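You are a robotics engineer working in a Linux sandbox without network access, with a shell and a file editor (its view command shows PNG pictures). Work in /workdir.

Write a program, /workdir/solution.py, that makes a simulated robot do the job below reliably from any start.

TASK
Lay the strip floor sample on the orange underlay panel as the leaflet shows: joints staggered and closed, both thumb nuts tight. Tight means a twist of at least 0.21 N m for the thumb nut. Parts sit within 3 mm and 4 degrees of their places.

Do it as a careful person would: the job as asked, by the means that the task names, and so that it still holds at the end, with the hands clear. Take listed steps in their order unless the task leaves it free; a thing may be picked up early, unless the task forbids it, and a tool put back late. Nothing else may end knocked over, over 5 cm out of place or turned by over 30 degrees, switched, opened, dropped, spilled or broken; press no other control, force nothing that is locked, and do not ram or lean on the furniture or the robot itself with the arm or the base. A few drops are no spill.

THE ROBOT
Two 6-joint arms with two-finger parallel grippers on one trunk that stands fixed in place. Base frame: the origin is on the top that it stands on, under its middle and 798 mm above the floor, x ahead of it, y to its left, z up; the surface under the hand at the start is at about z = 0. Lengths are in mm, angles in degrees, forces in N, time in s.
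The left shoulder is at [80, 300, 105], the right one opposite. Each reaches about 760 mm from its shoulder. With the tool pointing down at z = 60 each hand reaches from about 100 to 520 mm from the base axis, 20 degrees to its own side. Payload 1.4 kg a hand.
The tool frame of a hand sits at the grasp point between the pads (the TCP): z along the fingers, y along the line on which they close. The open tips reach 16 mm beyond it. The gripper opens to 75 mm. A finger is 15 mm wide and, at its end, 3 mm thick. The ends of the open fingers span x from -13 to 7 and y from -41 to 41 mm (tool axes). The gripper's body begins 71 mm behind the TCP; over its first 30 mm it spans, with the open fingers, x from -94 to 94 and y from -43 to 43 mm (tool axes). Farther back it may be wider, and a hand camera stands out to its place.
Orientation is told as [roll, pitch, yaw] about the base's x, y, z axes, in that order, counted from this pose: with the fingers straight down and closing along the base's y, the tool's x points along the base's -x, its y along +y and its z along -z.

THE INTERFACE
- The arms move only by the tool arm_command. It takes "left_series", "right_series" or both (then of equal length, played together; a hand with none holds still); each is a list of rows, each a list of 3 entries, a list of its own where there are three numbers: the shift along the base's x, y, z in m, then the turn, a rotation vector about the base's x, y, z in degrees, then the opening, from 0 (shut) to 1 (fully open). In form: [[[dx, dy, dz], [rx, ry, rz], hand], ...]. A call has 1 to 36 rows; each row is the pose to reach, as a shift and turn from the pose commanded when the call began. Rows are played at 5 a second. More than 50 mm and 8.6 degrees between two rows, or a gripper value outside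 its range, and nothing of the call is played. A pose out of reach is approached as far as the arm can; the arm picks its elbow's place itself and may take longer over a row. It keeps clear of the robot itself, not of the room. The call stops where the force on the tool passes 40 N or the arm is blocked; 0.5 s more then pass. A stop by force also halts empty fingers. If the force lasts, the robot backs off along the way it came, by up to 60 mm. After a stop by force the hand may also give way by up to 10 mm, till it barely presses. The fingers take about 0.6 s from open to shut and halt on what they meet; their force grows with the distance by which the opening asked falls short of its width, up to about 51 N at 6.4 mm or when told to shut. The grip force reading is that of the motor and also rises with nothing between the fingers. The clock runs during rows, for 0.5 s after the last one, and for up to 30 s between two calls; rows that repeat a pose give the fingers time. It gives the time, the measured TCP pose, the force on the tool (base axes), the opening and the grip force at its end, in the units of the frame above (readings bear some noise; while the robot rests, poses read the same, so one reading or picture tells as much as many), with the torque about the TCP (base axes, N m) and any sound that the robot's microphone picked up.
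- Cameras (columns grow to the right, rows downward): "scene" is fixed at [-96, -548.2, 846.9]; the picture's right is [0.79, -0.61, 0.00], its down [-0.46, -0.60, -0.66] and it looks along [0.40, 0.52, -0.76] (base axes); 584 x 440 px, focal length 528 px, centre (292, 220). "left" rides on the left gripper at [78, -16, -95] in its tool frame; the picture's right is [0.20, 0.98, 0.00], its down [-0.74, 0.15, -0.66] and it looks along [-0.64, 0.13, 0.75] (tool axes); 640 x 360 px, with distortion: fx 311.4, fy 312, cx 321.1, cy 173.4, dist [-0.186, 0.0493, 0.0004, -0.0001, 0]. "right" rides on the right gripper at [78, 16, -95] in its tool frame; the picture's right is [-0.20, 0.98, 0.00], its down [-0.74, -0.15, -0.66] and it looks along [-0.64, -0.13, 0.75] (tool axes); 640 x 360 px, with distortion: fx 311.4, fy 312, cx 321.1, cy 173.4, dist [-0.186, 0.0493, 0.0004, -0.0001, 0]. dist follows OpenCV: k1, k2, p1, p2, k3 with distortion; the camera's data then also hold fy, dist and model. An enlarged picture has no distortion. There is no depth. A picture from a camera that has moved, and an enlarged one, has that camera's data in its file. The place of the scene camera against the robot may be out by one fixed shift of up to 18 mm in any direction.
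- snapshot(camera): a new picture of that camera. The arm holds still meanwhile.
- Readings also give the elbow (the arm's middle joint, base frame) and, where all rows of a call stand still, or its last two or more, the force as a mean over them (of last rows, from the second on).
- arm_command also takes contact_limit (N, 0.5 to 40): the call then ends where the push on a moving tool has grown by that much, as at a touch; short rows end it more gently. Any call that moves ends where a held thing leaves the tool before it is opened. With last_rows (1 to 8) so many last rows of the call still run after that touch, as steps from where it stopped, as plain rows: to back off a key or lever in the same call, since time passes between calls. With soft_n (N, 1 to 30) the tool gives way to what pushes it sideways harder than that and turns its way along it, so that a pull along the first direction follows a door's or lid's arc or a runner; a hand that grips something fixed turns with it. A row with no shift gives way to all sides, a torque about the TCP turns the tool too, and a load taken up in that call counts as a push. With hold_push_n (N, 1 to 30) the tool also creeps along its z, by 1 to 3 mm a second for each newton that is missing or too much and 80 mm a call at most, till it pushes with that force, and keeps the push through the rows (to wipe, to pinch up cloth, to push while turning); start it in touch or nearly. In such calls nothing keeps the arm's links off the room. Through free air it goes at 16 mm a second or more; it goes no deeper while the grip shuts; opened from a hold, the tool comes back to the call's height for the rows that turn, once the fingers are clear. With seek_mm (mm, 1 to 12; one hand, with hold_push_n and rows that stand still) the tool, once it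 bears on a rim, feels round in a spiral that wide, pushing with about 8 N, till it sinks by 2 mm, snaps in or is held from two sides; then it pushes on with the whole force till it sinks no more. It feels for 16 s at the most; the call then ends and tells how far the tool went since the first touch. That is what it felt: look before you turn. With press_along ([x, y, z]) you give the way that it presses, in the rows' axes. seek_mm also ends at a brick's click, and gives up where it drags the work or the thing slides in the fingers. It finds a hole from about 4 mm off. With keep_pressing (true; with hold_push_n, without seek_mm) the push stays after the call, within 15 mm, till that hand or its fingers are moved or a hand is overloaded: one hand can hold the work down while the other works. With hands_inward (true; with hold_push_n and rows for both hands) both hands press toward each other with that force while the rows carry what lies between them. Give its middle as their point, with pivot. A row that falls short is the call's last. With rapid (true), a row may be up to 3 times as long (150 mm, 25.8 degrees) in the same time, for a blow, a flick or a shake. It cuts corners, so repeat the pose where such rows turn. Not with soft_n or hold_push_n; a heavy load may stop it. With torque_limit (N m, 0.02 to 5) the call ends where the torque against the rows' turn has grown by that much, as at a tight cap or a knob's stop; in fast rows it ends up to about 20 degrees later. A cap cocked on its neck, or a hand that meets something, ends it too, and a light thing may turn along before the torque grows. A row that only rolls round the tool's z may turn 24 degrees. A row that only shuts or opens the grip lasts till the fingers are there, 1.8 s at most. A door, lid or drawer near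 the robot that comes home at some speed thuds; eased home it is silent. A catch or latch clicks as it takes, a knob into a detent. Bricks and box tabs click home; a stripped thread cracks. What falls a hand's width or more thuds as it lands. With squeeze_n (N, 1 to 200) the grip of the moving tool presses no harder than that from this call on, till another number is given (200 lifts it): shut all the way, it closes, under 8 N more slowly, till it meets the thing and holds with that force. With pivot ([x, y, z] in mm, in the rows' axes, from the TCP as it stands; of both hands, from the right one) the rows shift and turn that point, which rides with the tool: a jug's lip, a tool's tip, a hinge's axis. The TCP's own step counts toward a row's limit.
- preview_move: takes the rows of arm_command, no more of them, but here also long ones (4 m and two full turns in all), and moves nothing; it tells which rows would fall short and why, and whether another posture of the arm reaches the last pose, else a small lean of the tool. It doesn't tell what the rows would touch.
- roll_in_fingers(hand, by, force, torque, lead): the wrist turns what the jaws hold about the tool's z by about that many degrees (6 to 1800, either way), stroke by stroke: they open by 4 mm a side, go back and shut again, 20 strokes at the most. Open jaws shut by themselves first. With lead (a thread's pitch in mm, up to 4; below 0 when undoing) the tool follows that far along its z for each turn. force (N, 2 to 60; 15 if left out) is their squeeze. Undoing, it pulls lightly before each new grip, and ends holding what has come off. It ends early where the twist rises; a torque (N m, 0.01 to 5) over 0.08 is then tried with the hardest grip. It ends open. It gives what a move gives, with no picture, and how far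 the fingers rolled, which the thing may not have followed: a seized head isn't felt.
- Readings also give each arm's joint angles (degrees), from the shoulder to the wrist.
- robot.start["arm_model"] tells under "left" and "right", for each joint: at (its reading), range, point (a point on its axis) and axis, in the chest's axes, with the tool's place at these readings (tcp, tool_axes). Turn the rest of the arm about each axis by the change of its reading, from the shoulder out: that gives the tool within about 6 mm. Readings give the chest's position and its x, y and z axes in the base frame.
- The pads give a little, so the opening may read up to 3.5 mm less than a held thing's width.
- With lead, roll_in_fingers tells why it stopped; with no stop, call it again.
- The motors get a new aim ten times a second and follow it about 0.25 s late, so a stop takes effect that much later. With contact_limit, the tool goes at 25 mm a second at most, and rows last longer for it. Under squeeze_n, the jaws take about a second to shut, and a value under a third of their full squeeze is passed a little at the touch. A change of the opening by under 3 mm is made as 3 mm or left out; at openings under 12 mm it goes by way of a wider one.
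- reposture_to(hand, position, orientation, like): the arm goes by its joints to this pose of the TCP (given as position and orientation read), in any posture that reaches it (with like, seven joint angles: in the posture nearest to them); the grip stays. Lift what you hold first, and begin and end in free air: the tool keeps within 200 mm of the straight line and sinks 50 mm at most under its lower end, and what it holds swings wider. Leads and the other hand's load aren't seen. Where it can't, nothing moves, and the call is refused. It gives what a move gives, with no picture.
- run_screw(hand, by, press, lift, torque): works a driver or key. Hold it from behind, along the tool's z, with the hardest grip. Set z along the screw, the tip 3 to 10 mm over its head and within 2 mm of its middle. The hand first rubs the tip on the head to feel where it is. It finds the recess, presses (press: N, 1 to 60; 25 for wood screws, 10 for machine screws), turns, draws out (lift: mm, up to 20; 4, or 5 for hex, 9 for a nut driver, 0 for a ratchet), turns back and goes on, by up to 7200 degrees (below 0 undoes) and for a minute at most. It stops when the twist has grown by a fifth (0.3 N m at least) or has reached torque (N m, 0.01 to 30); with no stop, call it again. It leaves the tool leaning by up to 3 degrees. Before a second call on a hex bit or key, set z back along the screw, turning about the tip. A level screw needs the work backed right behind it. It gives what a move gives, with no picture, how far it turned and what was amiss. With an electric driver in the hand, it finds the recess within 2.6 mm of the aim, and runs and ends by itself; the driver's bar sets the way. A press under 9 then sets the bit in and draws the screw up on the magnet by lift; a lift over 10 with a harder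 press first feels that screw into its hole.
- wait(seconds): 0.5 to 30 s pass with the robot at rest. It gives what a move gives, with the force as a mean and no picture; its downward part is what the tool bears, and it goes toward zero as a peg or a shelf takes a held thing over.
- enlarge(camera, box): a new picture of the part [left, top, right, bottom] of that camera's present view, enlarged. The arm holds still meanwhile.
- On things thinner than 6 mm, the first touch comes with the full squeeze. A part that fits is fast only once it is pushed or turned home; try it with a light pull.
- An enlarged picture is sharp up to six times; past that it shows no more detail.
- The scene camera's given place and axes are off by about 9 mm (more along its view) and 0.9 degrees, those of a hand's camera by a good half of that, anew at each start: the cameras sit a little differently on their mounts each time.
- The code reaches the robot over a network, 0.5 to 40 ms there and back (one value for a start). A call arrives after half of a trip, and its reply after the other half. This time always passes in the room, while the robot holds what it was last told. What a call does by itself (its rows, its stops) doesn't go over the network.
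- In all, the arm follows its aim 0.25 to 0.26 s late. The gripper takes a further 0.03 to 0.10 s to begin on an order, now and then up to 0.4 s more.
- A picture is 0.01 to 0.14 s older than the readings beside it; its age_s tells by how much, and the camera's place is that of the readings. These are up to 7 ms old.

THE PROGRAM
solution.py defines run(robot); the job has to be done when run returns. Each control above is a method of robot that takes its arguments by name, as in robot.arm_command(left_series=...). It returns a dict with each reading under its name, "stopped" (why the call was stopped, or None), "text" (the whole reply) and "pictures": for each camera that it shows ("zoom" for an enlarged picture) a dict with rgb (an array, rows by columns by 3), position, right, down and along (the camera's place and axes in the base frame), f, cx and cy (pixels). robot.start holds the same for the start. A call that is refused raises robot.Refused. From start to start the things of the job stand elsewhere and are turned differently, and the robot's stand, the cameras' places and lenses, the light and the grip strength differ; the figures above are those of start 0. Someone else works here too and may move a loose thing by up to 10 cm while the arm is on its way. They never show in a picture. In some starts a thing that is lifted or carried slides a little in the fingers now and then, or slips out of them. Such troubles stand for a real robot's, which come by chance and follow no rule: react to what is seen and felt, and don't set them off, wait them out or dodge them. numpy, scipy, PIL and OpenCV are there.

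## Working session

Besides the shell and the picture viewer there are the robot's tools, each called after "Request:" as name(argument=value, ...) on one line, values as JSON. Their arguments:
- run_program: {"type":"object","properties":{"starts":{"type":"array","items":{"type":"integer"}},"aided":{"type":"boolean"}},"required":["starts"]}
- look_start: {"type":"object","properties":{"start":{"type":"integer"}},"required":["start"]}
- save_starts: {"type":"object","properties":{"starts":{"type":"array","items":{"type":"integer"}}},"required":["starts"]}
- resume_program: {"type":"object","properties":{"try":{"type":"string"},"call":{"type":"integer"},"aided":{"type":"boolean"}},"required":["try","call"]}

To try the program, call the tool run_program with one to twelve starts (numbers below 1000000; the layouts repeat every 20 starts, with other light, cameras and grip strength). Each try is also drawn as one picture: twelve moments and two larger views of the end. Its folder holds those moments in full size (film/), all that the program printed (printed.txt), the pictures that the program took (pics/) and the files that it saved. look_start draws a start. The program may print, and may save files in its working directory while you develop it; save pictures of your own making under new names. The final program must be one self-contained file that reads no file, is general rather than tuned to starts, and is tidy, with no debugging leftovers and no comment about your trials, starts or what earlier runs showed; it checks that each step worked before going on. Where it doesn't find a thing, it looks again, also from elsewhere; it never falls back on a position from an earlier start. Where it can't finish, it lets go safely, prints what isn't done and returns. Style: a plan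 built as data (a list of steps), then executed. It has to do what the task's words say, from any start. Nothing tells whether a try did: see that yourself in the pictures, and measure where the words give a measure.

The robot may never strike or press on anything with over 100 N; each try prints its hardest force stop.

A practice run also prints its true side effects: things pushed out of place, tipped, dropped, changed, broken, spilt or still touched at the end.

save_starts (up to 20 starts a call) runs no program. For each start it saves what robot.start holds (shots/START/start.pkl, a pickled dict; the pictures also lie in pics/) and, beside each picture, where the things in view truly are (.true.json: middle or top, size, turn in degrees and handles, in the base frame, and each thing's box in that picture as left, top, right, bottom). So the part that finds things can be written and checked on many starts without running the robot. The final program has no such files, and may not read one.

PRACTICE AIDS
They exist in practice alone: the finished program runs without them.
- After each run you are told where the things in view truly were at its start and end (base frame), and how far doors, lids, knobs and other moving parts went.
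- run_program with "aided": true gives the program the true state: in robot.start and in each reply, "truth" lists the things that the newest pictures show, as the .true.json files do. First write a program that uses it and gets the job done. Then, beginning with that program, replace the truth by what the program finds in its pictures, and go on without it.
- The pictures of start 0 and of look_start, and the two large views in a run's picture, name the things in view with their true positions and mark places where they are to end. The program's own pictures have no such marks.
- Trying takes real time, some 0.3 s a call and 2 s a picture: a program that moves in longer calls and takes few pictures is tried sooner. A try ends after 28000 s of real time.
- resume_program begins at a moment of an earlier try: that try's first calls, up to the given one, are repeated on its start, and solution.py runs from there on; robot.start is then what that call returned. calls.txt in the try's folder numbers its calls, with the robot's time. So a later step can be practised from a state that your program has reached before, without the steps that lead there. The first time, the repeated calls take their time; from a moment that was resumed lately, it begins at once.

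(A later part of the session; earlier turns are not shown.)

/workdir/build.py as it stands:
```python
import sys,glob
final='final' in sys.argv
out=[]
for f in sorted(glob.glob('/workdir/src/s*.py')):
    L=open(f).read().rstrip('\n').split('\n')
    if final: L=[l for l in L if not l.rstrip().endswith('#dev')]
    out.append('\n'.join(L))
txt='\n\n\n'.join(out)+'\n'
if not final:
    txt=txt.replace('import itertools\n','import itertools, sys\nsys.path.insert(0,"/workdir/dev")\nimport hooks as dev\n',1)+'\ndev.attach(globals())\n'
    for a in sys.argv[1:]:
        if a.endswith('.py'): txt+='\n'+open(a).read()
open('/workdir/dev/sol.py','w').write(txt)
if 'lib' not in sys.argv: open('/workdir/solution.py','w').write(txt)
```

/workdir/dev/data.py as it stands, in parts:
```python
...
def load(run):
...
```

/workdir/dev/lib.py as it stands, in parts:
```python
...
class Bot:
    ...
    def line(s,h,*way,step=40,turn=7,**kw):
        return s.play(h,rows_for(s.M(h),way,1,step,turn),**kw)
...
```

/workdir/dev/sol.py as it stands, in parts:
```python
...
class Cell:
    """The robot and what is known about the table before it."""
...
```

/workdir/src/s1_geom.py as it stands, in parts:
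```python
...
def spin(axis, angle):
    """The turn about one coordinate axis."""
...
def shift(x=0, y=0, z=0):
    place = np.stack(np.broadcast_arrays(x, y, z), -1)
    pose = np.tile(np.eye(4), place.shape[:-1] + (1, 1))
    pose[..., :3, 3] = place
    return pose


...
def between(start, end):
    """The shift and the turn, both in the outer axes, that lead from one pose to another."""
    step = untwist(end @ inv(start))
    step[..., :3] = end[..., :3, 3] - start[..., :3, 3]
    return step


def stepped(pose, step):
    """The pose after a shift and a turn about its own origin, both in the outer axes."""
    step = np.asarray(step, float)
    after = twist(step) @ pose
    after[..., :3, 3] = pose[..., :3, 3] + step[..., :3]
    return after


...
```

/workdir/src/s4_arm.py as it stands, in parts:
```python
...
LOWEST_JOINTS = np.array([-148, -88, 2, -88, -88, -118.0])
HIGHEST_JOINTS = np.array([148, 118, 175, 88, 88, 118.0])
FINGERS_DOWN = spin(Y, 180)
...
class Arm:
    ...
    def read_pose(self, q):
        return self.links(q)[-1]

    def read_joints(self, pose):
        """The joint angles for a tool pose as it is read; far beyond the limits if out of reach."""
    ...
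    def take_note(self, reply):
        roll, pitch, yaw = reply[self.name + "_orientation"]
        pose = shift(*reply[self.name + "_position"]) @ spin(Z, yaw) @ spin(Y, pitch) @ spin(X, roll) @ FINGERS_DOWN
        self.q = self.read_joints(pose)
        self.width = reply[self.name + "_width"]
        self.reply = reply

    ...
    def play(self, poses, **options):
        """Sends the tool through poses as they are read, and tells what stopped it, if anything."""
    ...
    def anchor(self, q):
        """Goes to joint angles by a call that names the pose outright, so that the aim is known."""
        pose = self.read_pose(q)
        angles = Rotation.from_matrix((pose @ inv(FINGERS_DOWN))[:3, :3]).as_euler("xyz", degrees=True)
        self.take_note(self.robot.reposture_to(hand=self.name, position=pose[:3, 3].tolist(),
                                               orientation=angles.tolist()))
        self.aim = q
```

Request:
run_program(starts=[100])

```text
start 100: the program crashed; ended at 175 s after 116 calls; force stops 0; side effects: none; picture: runs/011_start100/film.png
truly, at the start (base frame, mm): underlay panel middle [327.0, 56.0, 36.0], turned -89.0 degrees; long floor strip middle [186.0, 276.0, 18.0], turned -70.0 degrees; short floor strip middle [143.0, -49.0, 18.0], turned -64.0 degrees; short floor strip middle [293.0, -339.0, 16.0], turned -92.0 degrees; long floor strip middle [288.0, 291.0, 18.0], turned -90.0 degrees; long floor strip middle [370.0, 293.0, 18.0], turned -89.0 degrees; short floor strip middle [208.0, -180.0, 18.0], turned -100.0 degrees; short floor strip middle [408.0, -213.0, 18.0], turned -151.0 degrees; long floor strip middle [480.0, 312.0, 18.0], turned 0.0 degrees; skirting board middle [306.0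, 404.0, 34.0], turned 1.0 degrees; threshold bar middle [494.0, -332.0, 15.0], turned 178.0 degrees; thumb nut middle [518.0, 395.0, 12.0], turned -25.0 degrees; blue work board middle [328.0, 56.0, 5.0], turned -89.0 degrees; strip floor leaflet middle [676.0, 124.0, 133.0], turned -87.0 degrees; spirit level middle [630.0, -515.0, 26.0], turned 0.0 degrees
truly, at the end (base frame, mm): underlay panel middle [393.0, 74.0, 36.0], turned -73.0 degrees; long floor strip middle [456.0, 140.0, 41.0], turned -73.0 degrees; short floor strip middle [408.0, -11.0, 46.0], turned -85.0 degrees; short floor strip middle [293.0, -339.0, 16.0], turned -92.0 degrees; long floor strip middle [370.0, 293.0, 18.0], turned -89.0 degrees; short floor strip middle [408.0, -213.0, 18.0], turned -151.0 degrees; long floor strip middle [480.0, 312.0, 18.0], turned 0.0 degrees; skirting board middle [306.0, 404.0, 34.0], turned 1.0 degrees; threshold bar middle [494.0, -332.0, 15.0], turned 178.0 degrees; thumb nut middle [518.0, 395.0, 12.0], turned -26.0 degrees; thumb nut middle [517.0, -205.0, 16.0], turned -82.0 degrees; blue work board middle [328.0, 56.0, 5.0], turned -89.0 degrees
12
Traceback (most recent call last):
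  File "solution.py", line 1714, in run
    lay_strip(cell,a,shift(-120+a.high[0],y,UNDERLAY),14)
    ~~~~~~~~~^^^^^^^^^^^^^^^^^^^^^^^^^^^^^^^^^^^^^^^^^^^^
  File "solution.py", line 1655, in lay_strip
    view = look_at(cell, arm, outline_points(move.part), arm.joints(move.start @ move.grip.pose), 200)
  File "solution.py", line 1576, in look_at
    cell.travel(arm, q, rest=2)
    ~~~~~~~~~~~^^^^^^^^^^^^^^^^
  File "solution.py", line 955, in travel
    raise Trouble("the %s arm didn't get through: %s" % (arm.name, stopped))
<run_path>.Trouble: the left arm didn't get through: None
```

```bash
cd /workdir/runs/011_start100; grep -v -E '^(learn|spot|misses|leaflet| +-?[0-9])' log.txt | cut -c1-170 | head -150
```

```text
board 0.75 [334.83  48.66  -0.3 ] -90.41411339411592
[1] confirm long strip s0.88 w0.74 n116 [-1.03 -0.95  0.11 -0.3  -0.41  0.11] t 103.5
move long strip left 1.9 [ 9.95  0.   19.14  0.   -6.    0.  ]
[2] last long strip s0.93 w0.33 n64 [ 1.39  1.15 -0.   -0.5   0.23  0.3 ] t 105.5
   settle left [ 0.52 -0.51  0.28  0.01  0.1   0.04] [-0.04  0.06  0.2  -0.08 -0.05  0.11]
   settle left [ 0.52 -0.39 -0.2   0.02  0.09  0.04] [-0.08  0.35  0.08 -0.16 -0.06  0.03]
width 49.2 51.2
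   settle left [-0.72  0.14 -0.2   0.04 -0.06  0.02] [-0.11  0.16 -0.59  0.3   0.21  0.25]
[3] held long strip s0.90 w0.33 n48 [-0.33 -0.12  0.06  0.23 -0.12 -0.28] t 112.9
[4] panel panel s0.84 w0.33 n133 [ 0.81  0.51  0.17 -0.09 -0.18 -0.13] t 112.9
   settle left [-0.41 -0.45 -1.29 -0.02  0.25  0.36] [-0.12  0.39 -0.66  0.31  0.07 -0.13]
   settle left [ 0.2   0.36  0.58 -0.11  0.03 -0.02] [-0.02  0.33 -0.71  0.39 -0.04 -0.01]
   settle left [-0.55  0.83 -0.94 -0.    0.12 -0.13] [ 0.05  0.23 -0.32  0.23 -0.12  0.18]
   settle left [-0.77  0.32 -0.87  0.    0.22 -0.13] [ 0.06  0.23 -0.14  0.23 -0.26  0.33]
   settle left [-0.49  0.59 -0.57  0.16 -0.07  0.3 ] [ 0.03  0.13  0.18  0.04 -0.07  0.  ]
   settle left [-0.41  0.3  -0.57  0.18 -0.08 -0.1 ] [-0.05  0.05  0.44 -0.11  0.13  0.03]
[5] held long strip s0.89 w0.33 n48 [-0.22 -0.06 -0.08 -0.03 -0.14  0.02] t 118.4
[6] panel panel s0.84 w0.33 n139 [ 0.45  0.86  0.32 -0.18 -0.13  0.05] t 118.4
down at [ 2.2   0.07  0.68 -0.02 -0.37 -0.07]
   settle left [-0.17  1.23 -4.22  0.27  0.13  0.1 ] [-0.16 -0.02  0.49 -0.42  0.24 -0.11]
   settle left [ 1.12 -0.34  1.41  0.19  0.01 -0.01] [-0.15  0.27 -0.21  0.13  0.38 -0.07]
   settle left [ 0.14 -0.63  0.67 -0.14  0.14 -0.03] [-0.12  0.36 -0.53  0.38  0.18 -0.04]
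pushed to [ 0.12 -1.62  0.53 -0.18  0.61  0.15] [-0.7, 0.7, 0.7]
pushed to [ 0.31  1.02 -1.24 -0.17 -0.17 -0.3 ] [-2.8, 1.7, -1.8]
[7] panel panel s0.86 w0.65 n175 [ 0.42  0.46 -0.15 -0.02 -0.06 -0.15] t 129.9
[8] laid long strip s0.73 w0.67 n143 [ 2.39 -0.59  1.01  0.4   0.2   0.07] t 129.9
[9] confirm short strip s0.74 w0.63 n113 [-0.76 -1.25 -0.32 -0.14  0.08  0.46] t 135.2
move short strip right 2.0 [  1.1   -0.    19.61  18.82  -0.   179.01]
[10] last short strip s0.88 w0.62 n76 [-0.03  0.36  0.49  0.1   0.08 -0.19] t 137.4
   settle right [-0.34  0.04 -1.68 -0.17 -0.07 -0.09] [ 0.17 -0.12  0.53 -0.42 -0.22 -0.01]
   settle right [ 0.04  0.27  0.01 -0.14  0.37 -0.29] [-0.02  0.16  0.23 -0.17  0.07  0.13]
width 49.2 50.9
   settle right [-0.23 -0.19  0.48 -0.07  0.03 -0.2 ] [-0.12  0.09 -0.21  0.01 -0.15 -0.17]
[11] held short strip s0.86 w0.63 n65 [ 0.59  0.14  0.49  1.17 -0.34  0.45] t 147.8
[12] panel panel s0.24 w0.22 n160 [-0.97 -4.24  0.08 -0.21 -0.08  0.05] t 147.8
   settle right [-0.43  0.25  0.46  0.17  0.07 -0.12] [-0.13 -0.02 -0.12 -0.04  0.01 -0.04]
   settle right [-0.49  0.1  -1.24  0.17  0.06 -0.22] [-0.15 -0.18  0.41 -0.51  0.16  0.19]
   settle right [ 0.24  0.91  0.63 -0.13  0.09  0.08] [-0.06  0.2  -0.35  0.03  0.12  0.19]
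   settle right [-1.05  0.63 -0.06 -0.23  0.09  0.18] [ 0.14  0.34 -0.57  0.33  0.    0.19]
   settle right [-0.3  -0.59  0.05  0.16 -0.29  0.19] [ 0.13 -0.2   0.31 -0.31 -0.04 -0.01]
   settle right [-0.2   0.04  2.95  0.06 -0.29  0.19] [ 0.2  -0.56  0.23 -0.12 -0.16 -0.14]
   settle right [ 1.1   0.8   1.9   0.37 -0.21 -0.09] [ 0.13 -0.66 -0.04 -0.15 -0.01 -0.1 ]
   settle right [-0.25 -0.54 -8.44 -0.51  0.77 -0.05] [ 0.07  0.36  0.2  -0.48  0.08 -0.11]
[13] held short strip s0.85 w0.62 n66 [ 0.1  -0.03  0.07 -0.02 -0.82  0.08] t 155.2
[14] panel panel s0.21 w0.24 n165 [-1.68 -3.44 -0.39 -0.05 -0.06  0.  ] t 155.2
down at [-0.66 -0.21  9.14  0.59 -0.32  0.17]
   settle right [-0.4  -0.37 -4.18 -0.21  0.28  0.03] [ 0.02  0.46 -0.02 -0.12 -0.15  0.13]
   settle right [-0.42  0.38  0.71 -0.12  0.17  0.01] [ 0.09  0.64 -0.46  0.34 -0.12  0.19]
pushed to [-0.01 -1.25 -1.22 -0.3  -0.39 -0.02] [-1.5, -0.5, -0.9]
pushed to [ 0.71  0.89 -1.91 -0.11 -0.29 -0.06] [-2.4, -1.6, -0.8]
[15] panel panel s0.28 w0.23 n211 [-0.53  0.07  0.62 -0.17  0.14 -0.1 ] t 165.3
[16] laid short strip s0.40 w0.23 n98 [-0.33  0.82 -0.12 -0.03 -0.15 -0.5 ] t 165.3
```

View /workdir/runs/011_start100/film.png

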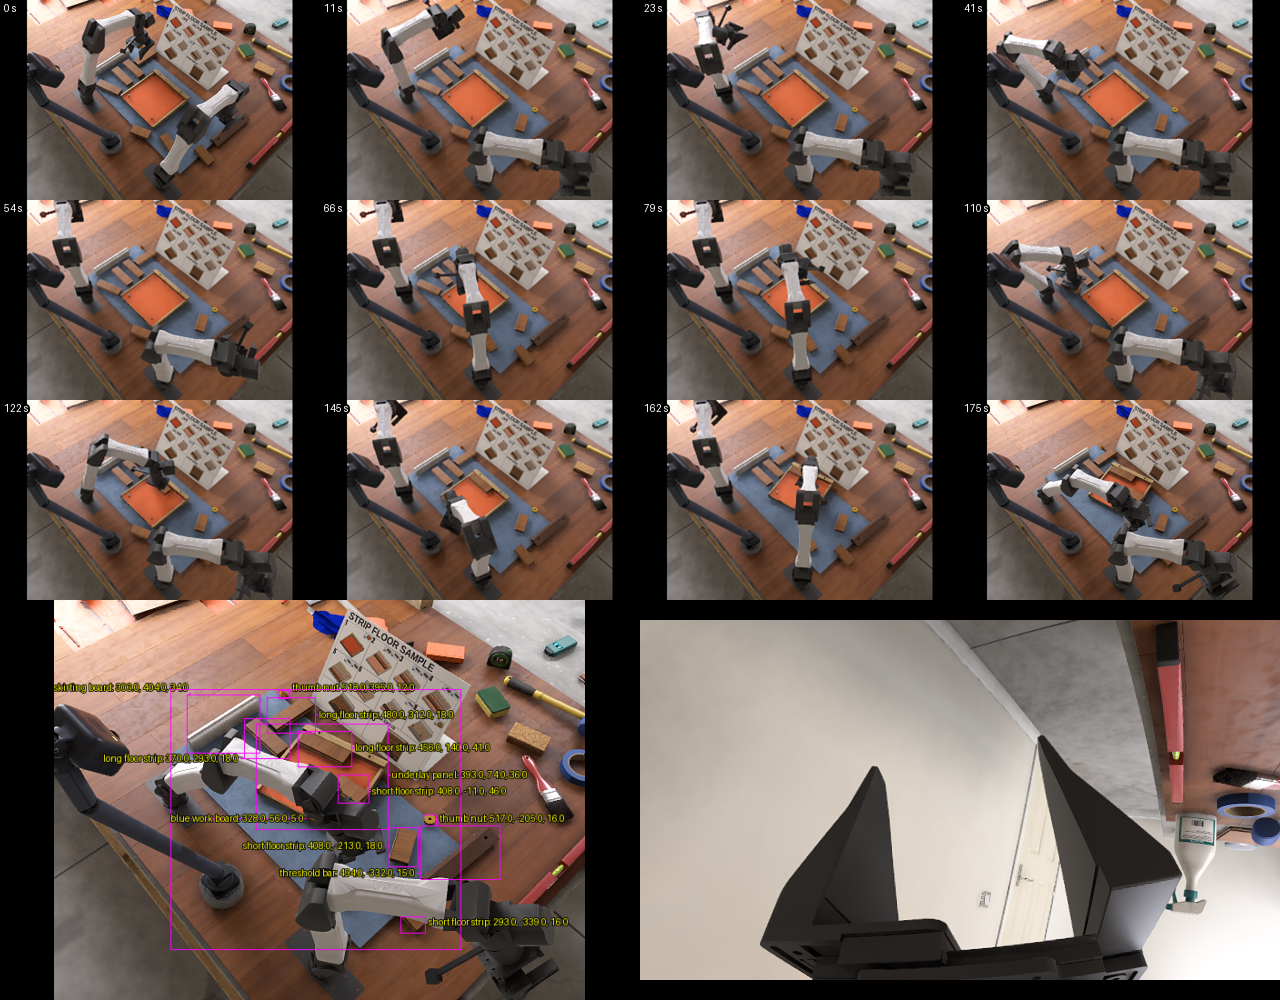

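```bash
cd /workdir/dev; cat > m1.py <<'E'
import pickle,numpy as np,sys,glob,cv2
np.set_printoptions(precision=2,suppress=True,linewidth=200)
D=[]
for f in sys.argv[1:]:
    M=pickle.load(open(f,'rb'));last={}
    for m in M:
        a=m['arm']
        if a in last and not m['stopped']:
            D.append((m['q']-last[a]['q'],m['rows'][-1]-m['q'],m['rows'][-1]-last[a]['rows'][-1],np.full(6,len(m['rows']))))
        last[a]=m
    if len(sys.argv)==2:
      for m in M[-2:]: print(m['arm'],m['clock'],m['rows'][0],m['rows'][-1],m['q'],m['force'])
D=np.array(D)
im=np.full((600,1800,3),255,np.uint8)
for j in range(6):
    ox,oy=j%3*600+300,j//3*300+150
    cv2.line(im,(ox-290,oy),(ox+290,oy),(0,0,0));cv2.line(im,(ox,oy-140),(ox,oy+140),(0,0,0))
    for y in(-.5,.5): cv2.line(im,(ox-290,int(oy-y*150)),(ox+290,int(oy-y*150)),(200,200,200))
    for x in(-10,-1,-.1,.1,1,10): X=int(ox+np.arcsinh(x/.1)*38);cv2.line(im,(X,oy-140),(X,oy+140),(220,220,220))
    for d in D: cv2.circle(im,(int(ox+np.arcsinh(d[0,j]/.1)*38),int(oy-np.clip(d[1,j],-.95,.95)*150)),2,(0,0,255) if d[3,j]<=4 else (255,0,0),-1)
cv2.imwrite('/tmp/m.png',im)
E
python3 m1.py ../runs/011_start100/mot.pkl; tail -3 ../runs/011_start100/calls.txt | cut -c1-400
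```

```text
right 169.5 [ 42.21  12.74  72.35  81.9   12.62 -33.91] [-55.    -8.    88.    62.     0.   -34.35] [-54.94  -7.37  87.61  62.09   0.25 -34.42] [1.0, 1.1, 1.6]
left 175.1 [48.12 -4.69 84.41 63.09  0.75 55.67] [999. 999. 999. 999. 999. 999.] [999. 999. 999. 999. 999. 999.] [-0.4, -0.3, -0.1]
114 165.4 s snapshot
115 169.5 s arm_command
116 175.1 s arm_command
```

View /tmp/m.png

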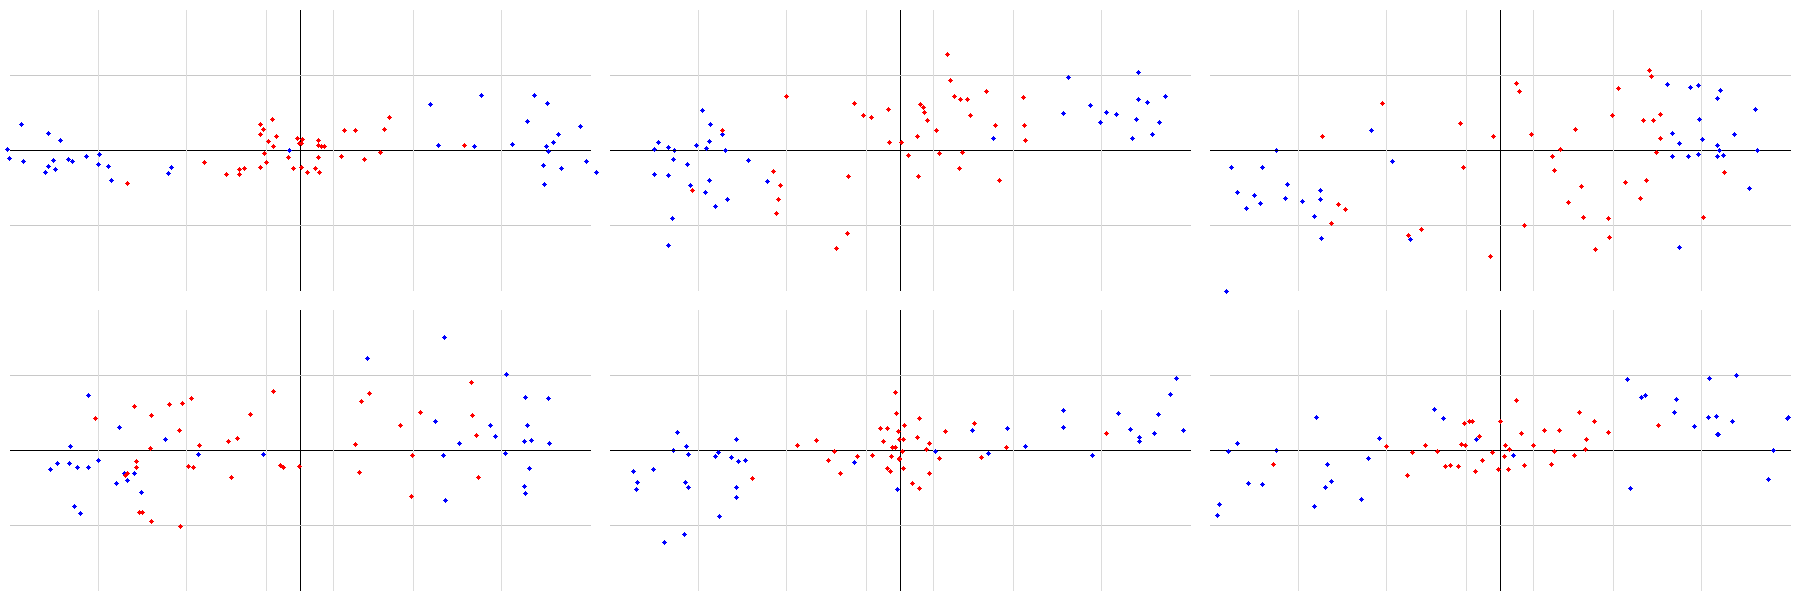

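```bash
cd /workdir; sed -i 's/HIGHEST_JOINTS = np.array(\[148, 118, 175, 88, 88, 118.0\])/HIGHEST_JOINTS = np.array([148, 118, 150, 88, 88, 118.0])/' src/s4_arm.py
cat > dev/x_fine.py <<'E'
def run(robot):
    cell=Cell(robot);arm=cell.arms[0];arm.aim=arm.q
    P=shift(380,150,120)@spin(Z,-80)@spin(Y,-15)@FINGERS_DOWN
    arm.anchor(arm.read_joints(P))
    def st(): return between(P,arm.read_pose(arm.q))[:3].round(1).tolist()
    print('anchor',st())
    o=[]
    for k in range(4): arm.play(P[None]);o.append(st())
    print('hold',*o)
    arm.take_note(robot.wait(seconds=3));print('wait',st())
    for ax in range(3):
        o=[]
        for v in (0.5,1,1.5,2,2.5,3,2.5,2,1.5,1,0.5,0):
            d=np.zeros(3);d[ax]=v
            arm.play(np.array([shift(*d)@P]*2));o.append(st())
        print('axis',ax,*o)
    for rows,rest in ((2,1),(2,6),(8,1),(16,1)):
        o=[]
        for z in (20,0,20,0,-20,0):
            a=arm.read_pose(arm.aim);b=shift(z=z)@P
            arm.play(np.array([stepped(a,between(a,b)*min(1,(i+1)/rows)) for i in range(rows+rest)]));o.append((np.array(st())-(0,0,z)).round(1).tolist())
        print('rows',rows,rest,*o)
    for amp in (0.5,1.0):
        o=[]
        for z in (20,0,20,0,-20,0):
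            a=arm.read_pose(arm.aim);b=shift(z=z)@P;q=arm.read_joints(b)
            R=[stepped(a,between(a,b)*(i+1)/3) for i in range(3)]+[arm.read_pose(q+amp*np.array([.3,.5,-.7,.6,.4,.4])*(-1)**i*(1-i/8)) for i in range(9)]
            arm.play(np.array(R));o.append((np.array(st())-(0,0,z)).round(1).tolist())
        print('dither',amp,*o)
E
python3 build.py dev/x_fine.py
```

```text
(no output)
```

Request:
run_program(starts=[100])

```text
start 100: the program ran to its end; ended at 133 s after 78 calls; force stops 0; side effects: none; picture: runs/012_start100/film.png
truly, at the start (base frame, mm): underlay panel middle [327.0, 56.0, 36.0], turned -89.0 degrees; long floor strip middle [186.0, 276.0, 18.0], turned -70.0 degrees; short floor strip middle [143.0, -49.0, 18.0], turned -64.0 degrees; short floor strip middle [293.0, -339.0, 16.0], turned -92.0 degrees; long floor strip middle [288.0, 291.0, 18.0], turned -90.0 degrees; long floor strip middle [370.0, 293.0, 18.0], turned -89.0 degrees; short floor strip middle [208.0, -180.0, 18.0], turned -100.0 degrees; short floor strip middle [408.0, -213.0, 18.0], turned -151.0 degrees; long floor strip middle [480.0, 312.0, 18.0], turned 0.0 degrees; skirting board middle [306.0, 404.0, 34.0], turned 1.0 degrees; threshold bar middle [494.0, -332.0, 15.0], turned 178.0 degrees; thumb nut middle [518.0, 395.0, 12.0], turned -25.0 degrees; blue work board middle [328.0, 56.0, 5.0], turned -89.0 degrees; strip floor leaflet middle [676.0, 124.0, 133.0], turned -87.0 degrees; spirit level middle [630.0, -515.0, 26.0], turned 0.0 degrees
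truly, at the end (base frame, mm): underlay panel middle [327.0, 56.0, 36.0], turned -89.0 degrees; long floor strip middle [186.0, 276.0, 18.0], turned -70.0 degrees; short floor strip middle [143.0, -49.0, 18.0], turned -64.0 degrees; short floor strip middle [293.0, -339.0, 16.0], turned -92.0 degrees; long floor strip middle [288.0, 291.0, 18.0], turned -90.0 degrees; long floor strip middle [370.0, 293.0, 18.0], turned -89.0 degrees; short floor strip middle [208.0, -180.0, 18.0], turned -100.0 degrees; short floor strip middle [408.0, -213.0, 18.0], turned -151.0 degrees; long floor strip middle [480.0, 312.0, 18.0], turned 0.0 degrees; skirting board middle [306.0, 404.0, 34.0], turned 1.0 degrees; threshold bar middle [494.0, -332.0, 15.0], turned 178.0 degrees; thumb nut middle [518.0, 395.0, 12.0], turned -25.0 degrees; blue work board middle [328.0, 56.0, 5.0], turned -89.0 degrees; strip floor leaflet middle [676.0, 124.0, 133.0], turned -87.0 degrees; spirit level middle [630.0, -515.0, 26.0], turned 0.0 degrees
anchor [1.1, -1.0, -0.6]
hold [1.1, -0.9, -0.8] [1.0, -0.9, -0.8] [1.0, -0.9, -0.8] [1.0, -0.9, -0.8]
wait [1.0, -0.8, -0.8]
axis 0 [0.6, -1.5, -0.7] [0.9, -0.8, -0.8] [1.1, -0.8, -0.3] [1.1, -0.8, -0.3] [1.5, -0.4, -0.5] [2.3, -0.8, -0.1] [2.3, -0.7, -0.1] [2.3, -0.7, -0.1] [2.0, -1.1, -0.1] [1.0, -1.4, -0.8] [1.2, -0.7, -0.9] [1.0, -1.0, -0.9]
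axis 1 [1.0, -1.0, -0.9] [0.6, 0.0, -0.8] [0.6, 0.0, -0.8] [-0.2, 0.3, -0.7] [-0.2, 0.4, -0.7] [0.4, 1.3, -0.6] [0.4, 1.3, -0.6] [0.6, 1.2, -0.6] [0.2, 1.1, -1.0] [-0.2, 0.8, -1.0] [0.1, 0.7, -0.5] [0.0, 0.4, -0.6]
axis 2 [-0.1, 0.3, -0.6] [-0.4, 0.1, 0.1] [-0.4, 0.1, 0.1] [-0.4, 0.1, 0.1] [-0.2, -0.3, 1.1] [-0.5, -0.1, 1.5] [-0.4, -0.1, 1.6] [-0.5, -0.1, 1.5] [-0.3, -0.2, 1.3] [0.0, 0.2, 1.3] [-0.1, -0.1, 0.2] [-0.1, -0.1, 0.2]
rows 2 1 [-0.7, 0.1, -0.8] [0.1, -0.4, 0.5] [-0.1, 0.0, 0.2] [-0.4, -0.9, 0.4] [-0.0, -1.4, 1.6] [-0.4, -0.7, -1.5]
rows 2 6 [0.1, -0.8, 0.1] [-0.6, -0.6, 0.4] [-1.7, 0.1, -1.7] [-0.5, -0.5, 0.1] [0.1, -0.8, 1.9] [-0.7, -0.5, -0.9]
rows 8 1 [-0.7, -0.5, -0.2] [0.0, -0.5, 0.6] [-0.5, -0.1, -0.1] [-0.8, -0.3, 0.1] [-0.0, -0.8, 1.8] [-1.1, -0.0, -2.0]
rows 16 1 [-0.3, -0.7, -0.6] [-0.3, -0.3, 0.4] [-0.7, -0.3, -0.5] [-0.1, -0.5, -0.0] [0.3, -0.7, 1.3] [-0.2, -0.7, -1.0]
dither 0.5 [-0.4, -0.7, -0.4] [-0.8, -0.5, -0.7] [-0.2, -0.6, 0.4] [-0.3, 0.0, -0.3] [-0.5, -0.4, 0.5] [-0.1, -0.2, -0.5]
dither 1.0 [0.1, -0.4, -0.4] [-0.2, 0.2, 0.0] [0.1, -0.3, -0.6] [-0.4, 0.2, -0.7] [-0.2, 0.0, -0.3] [0.3, -0.3, -0.0]
```

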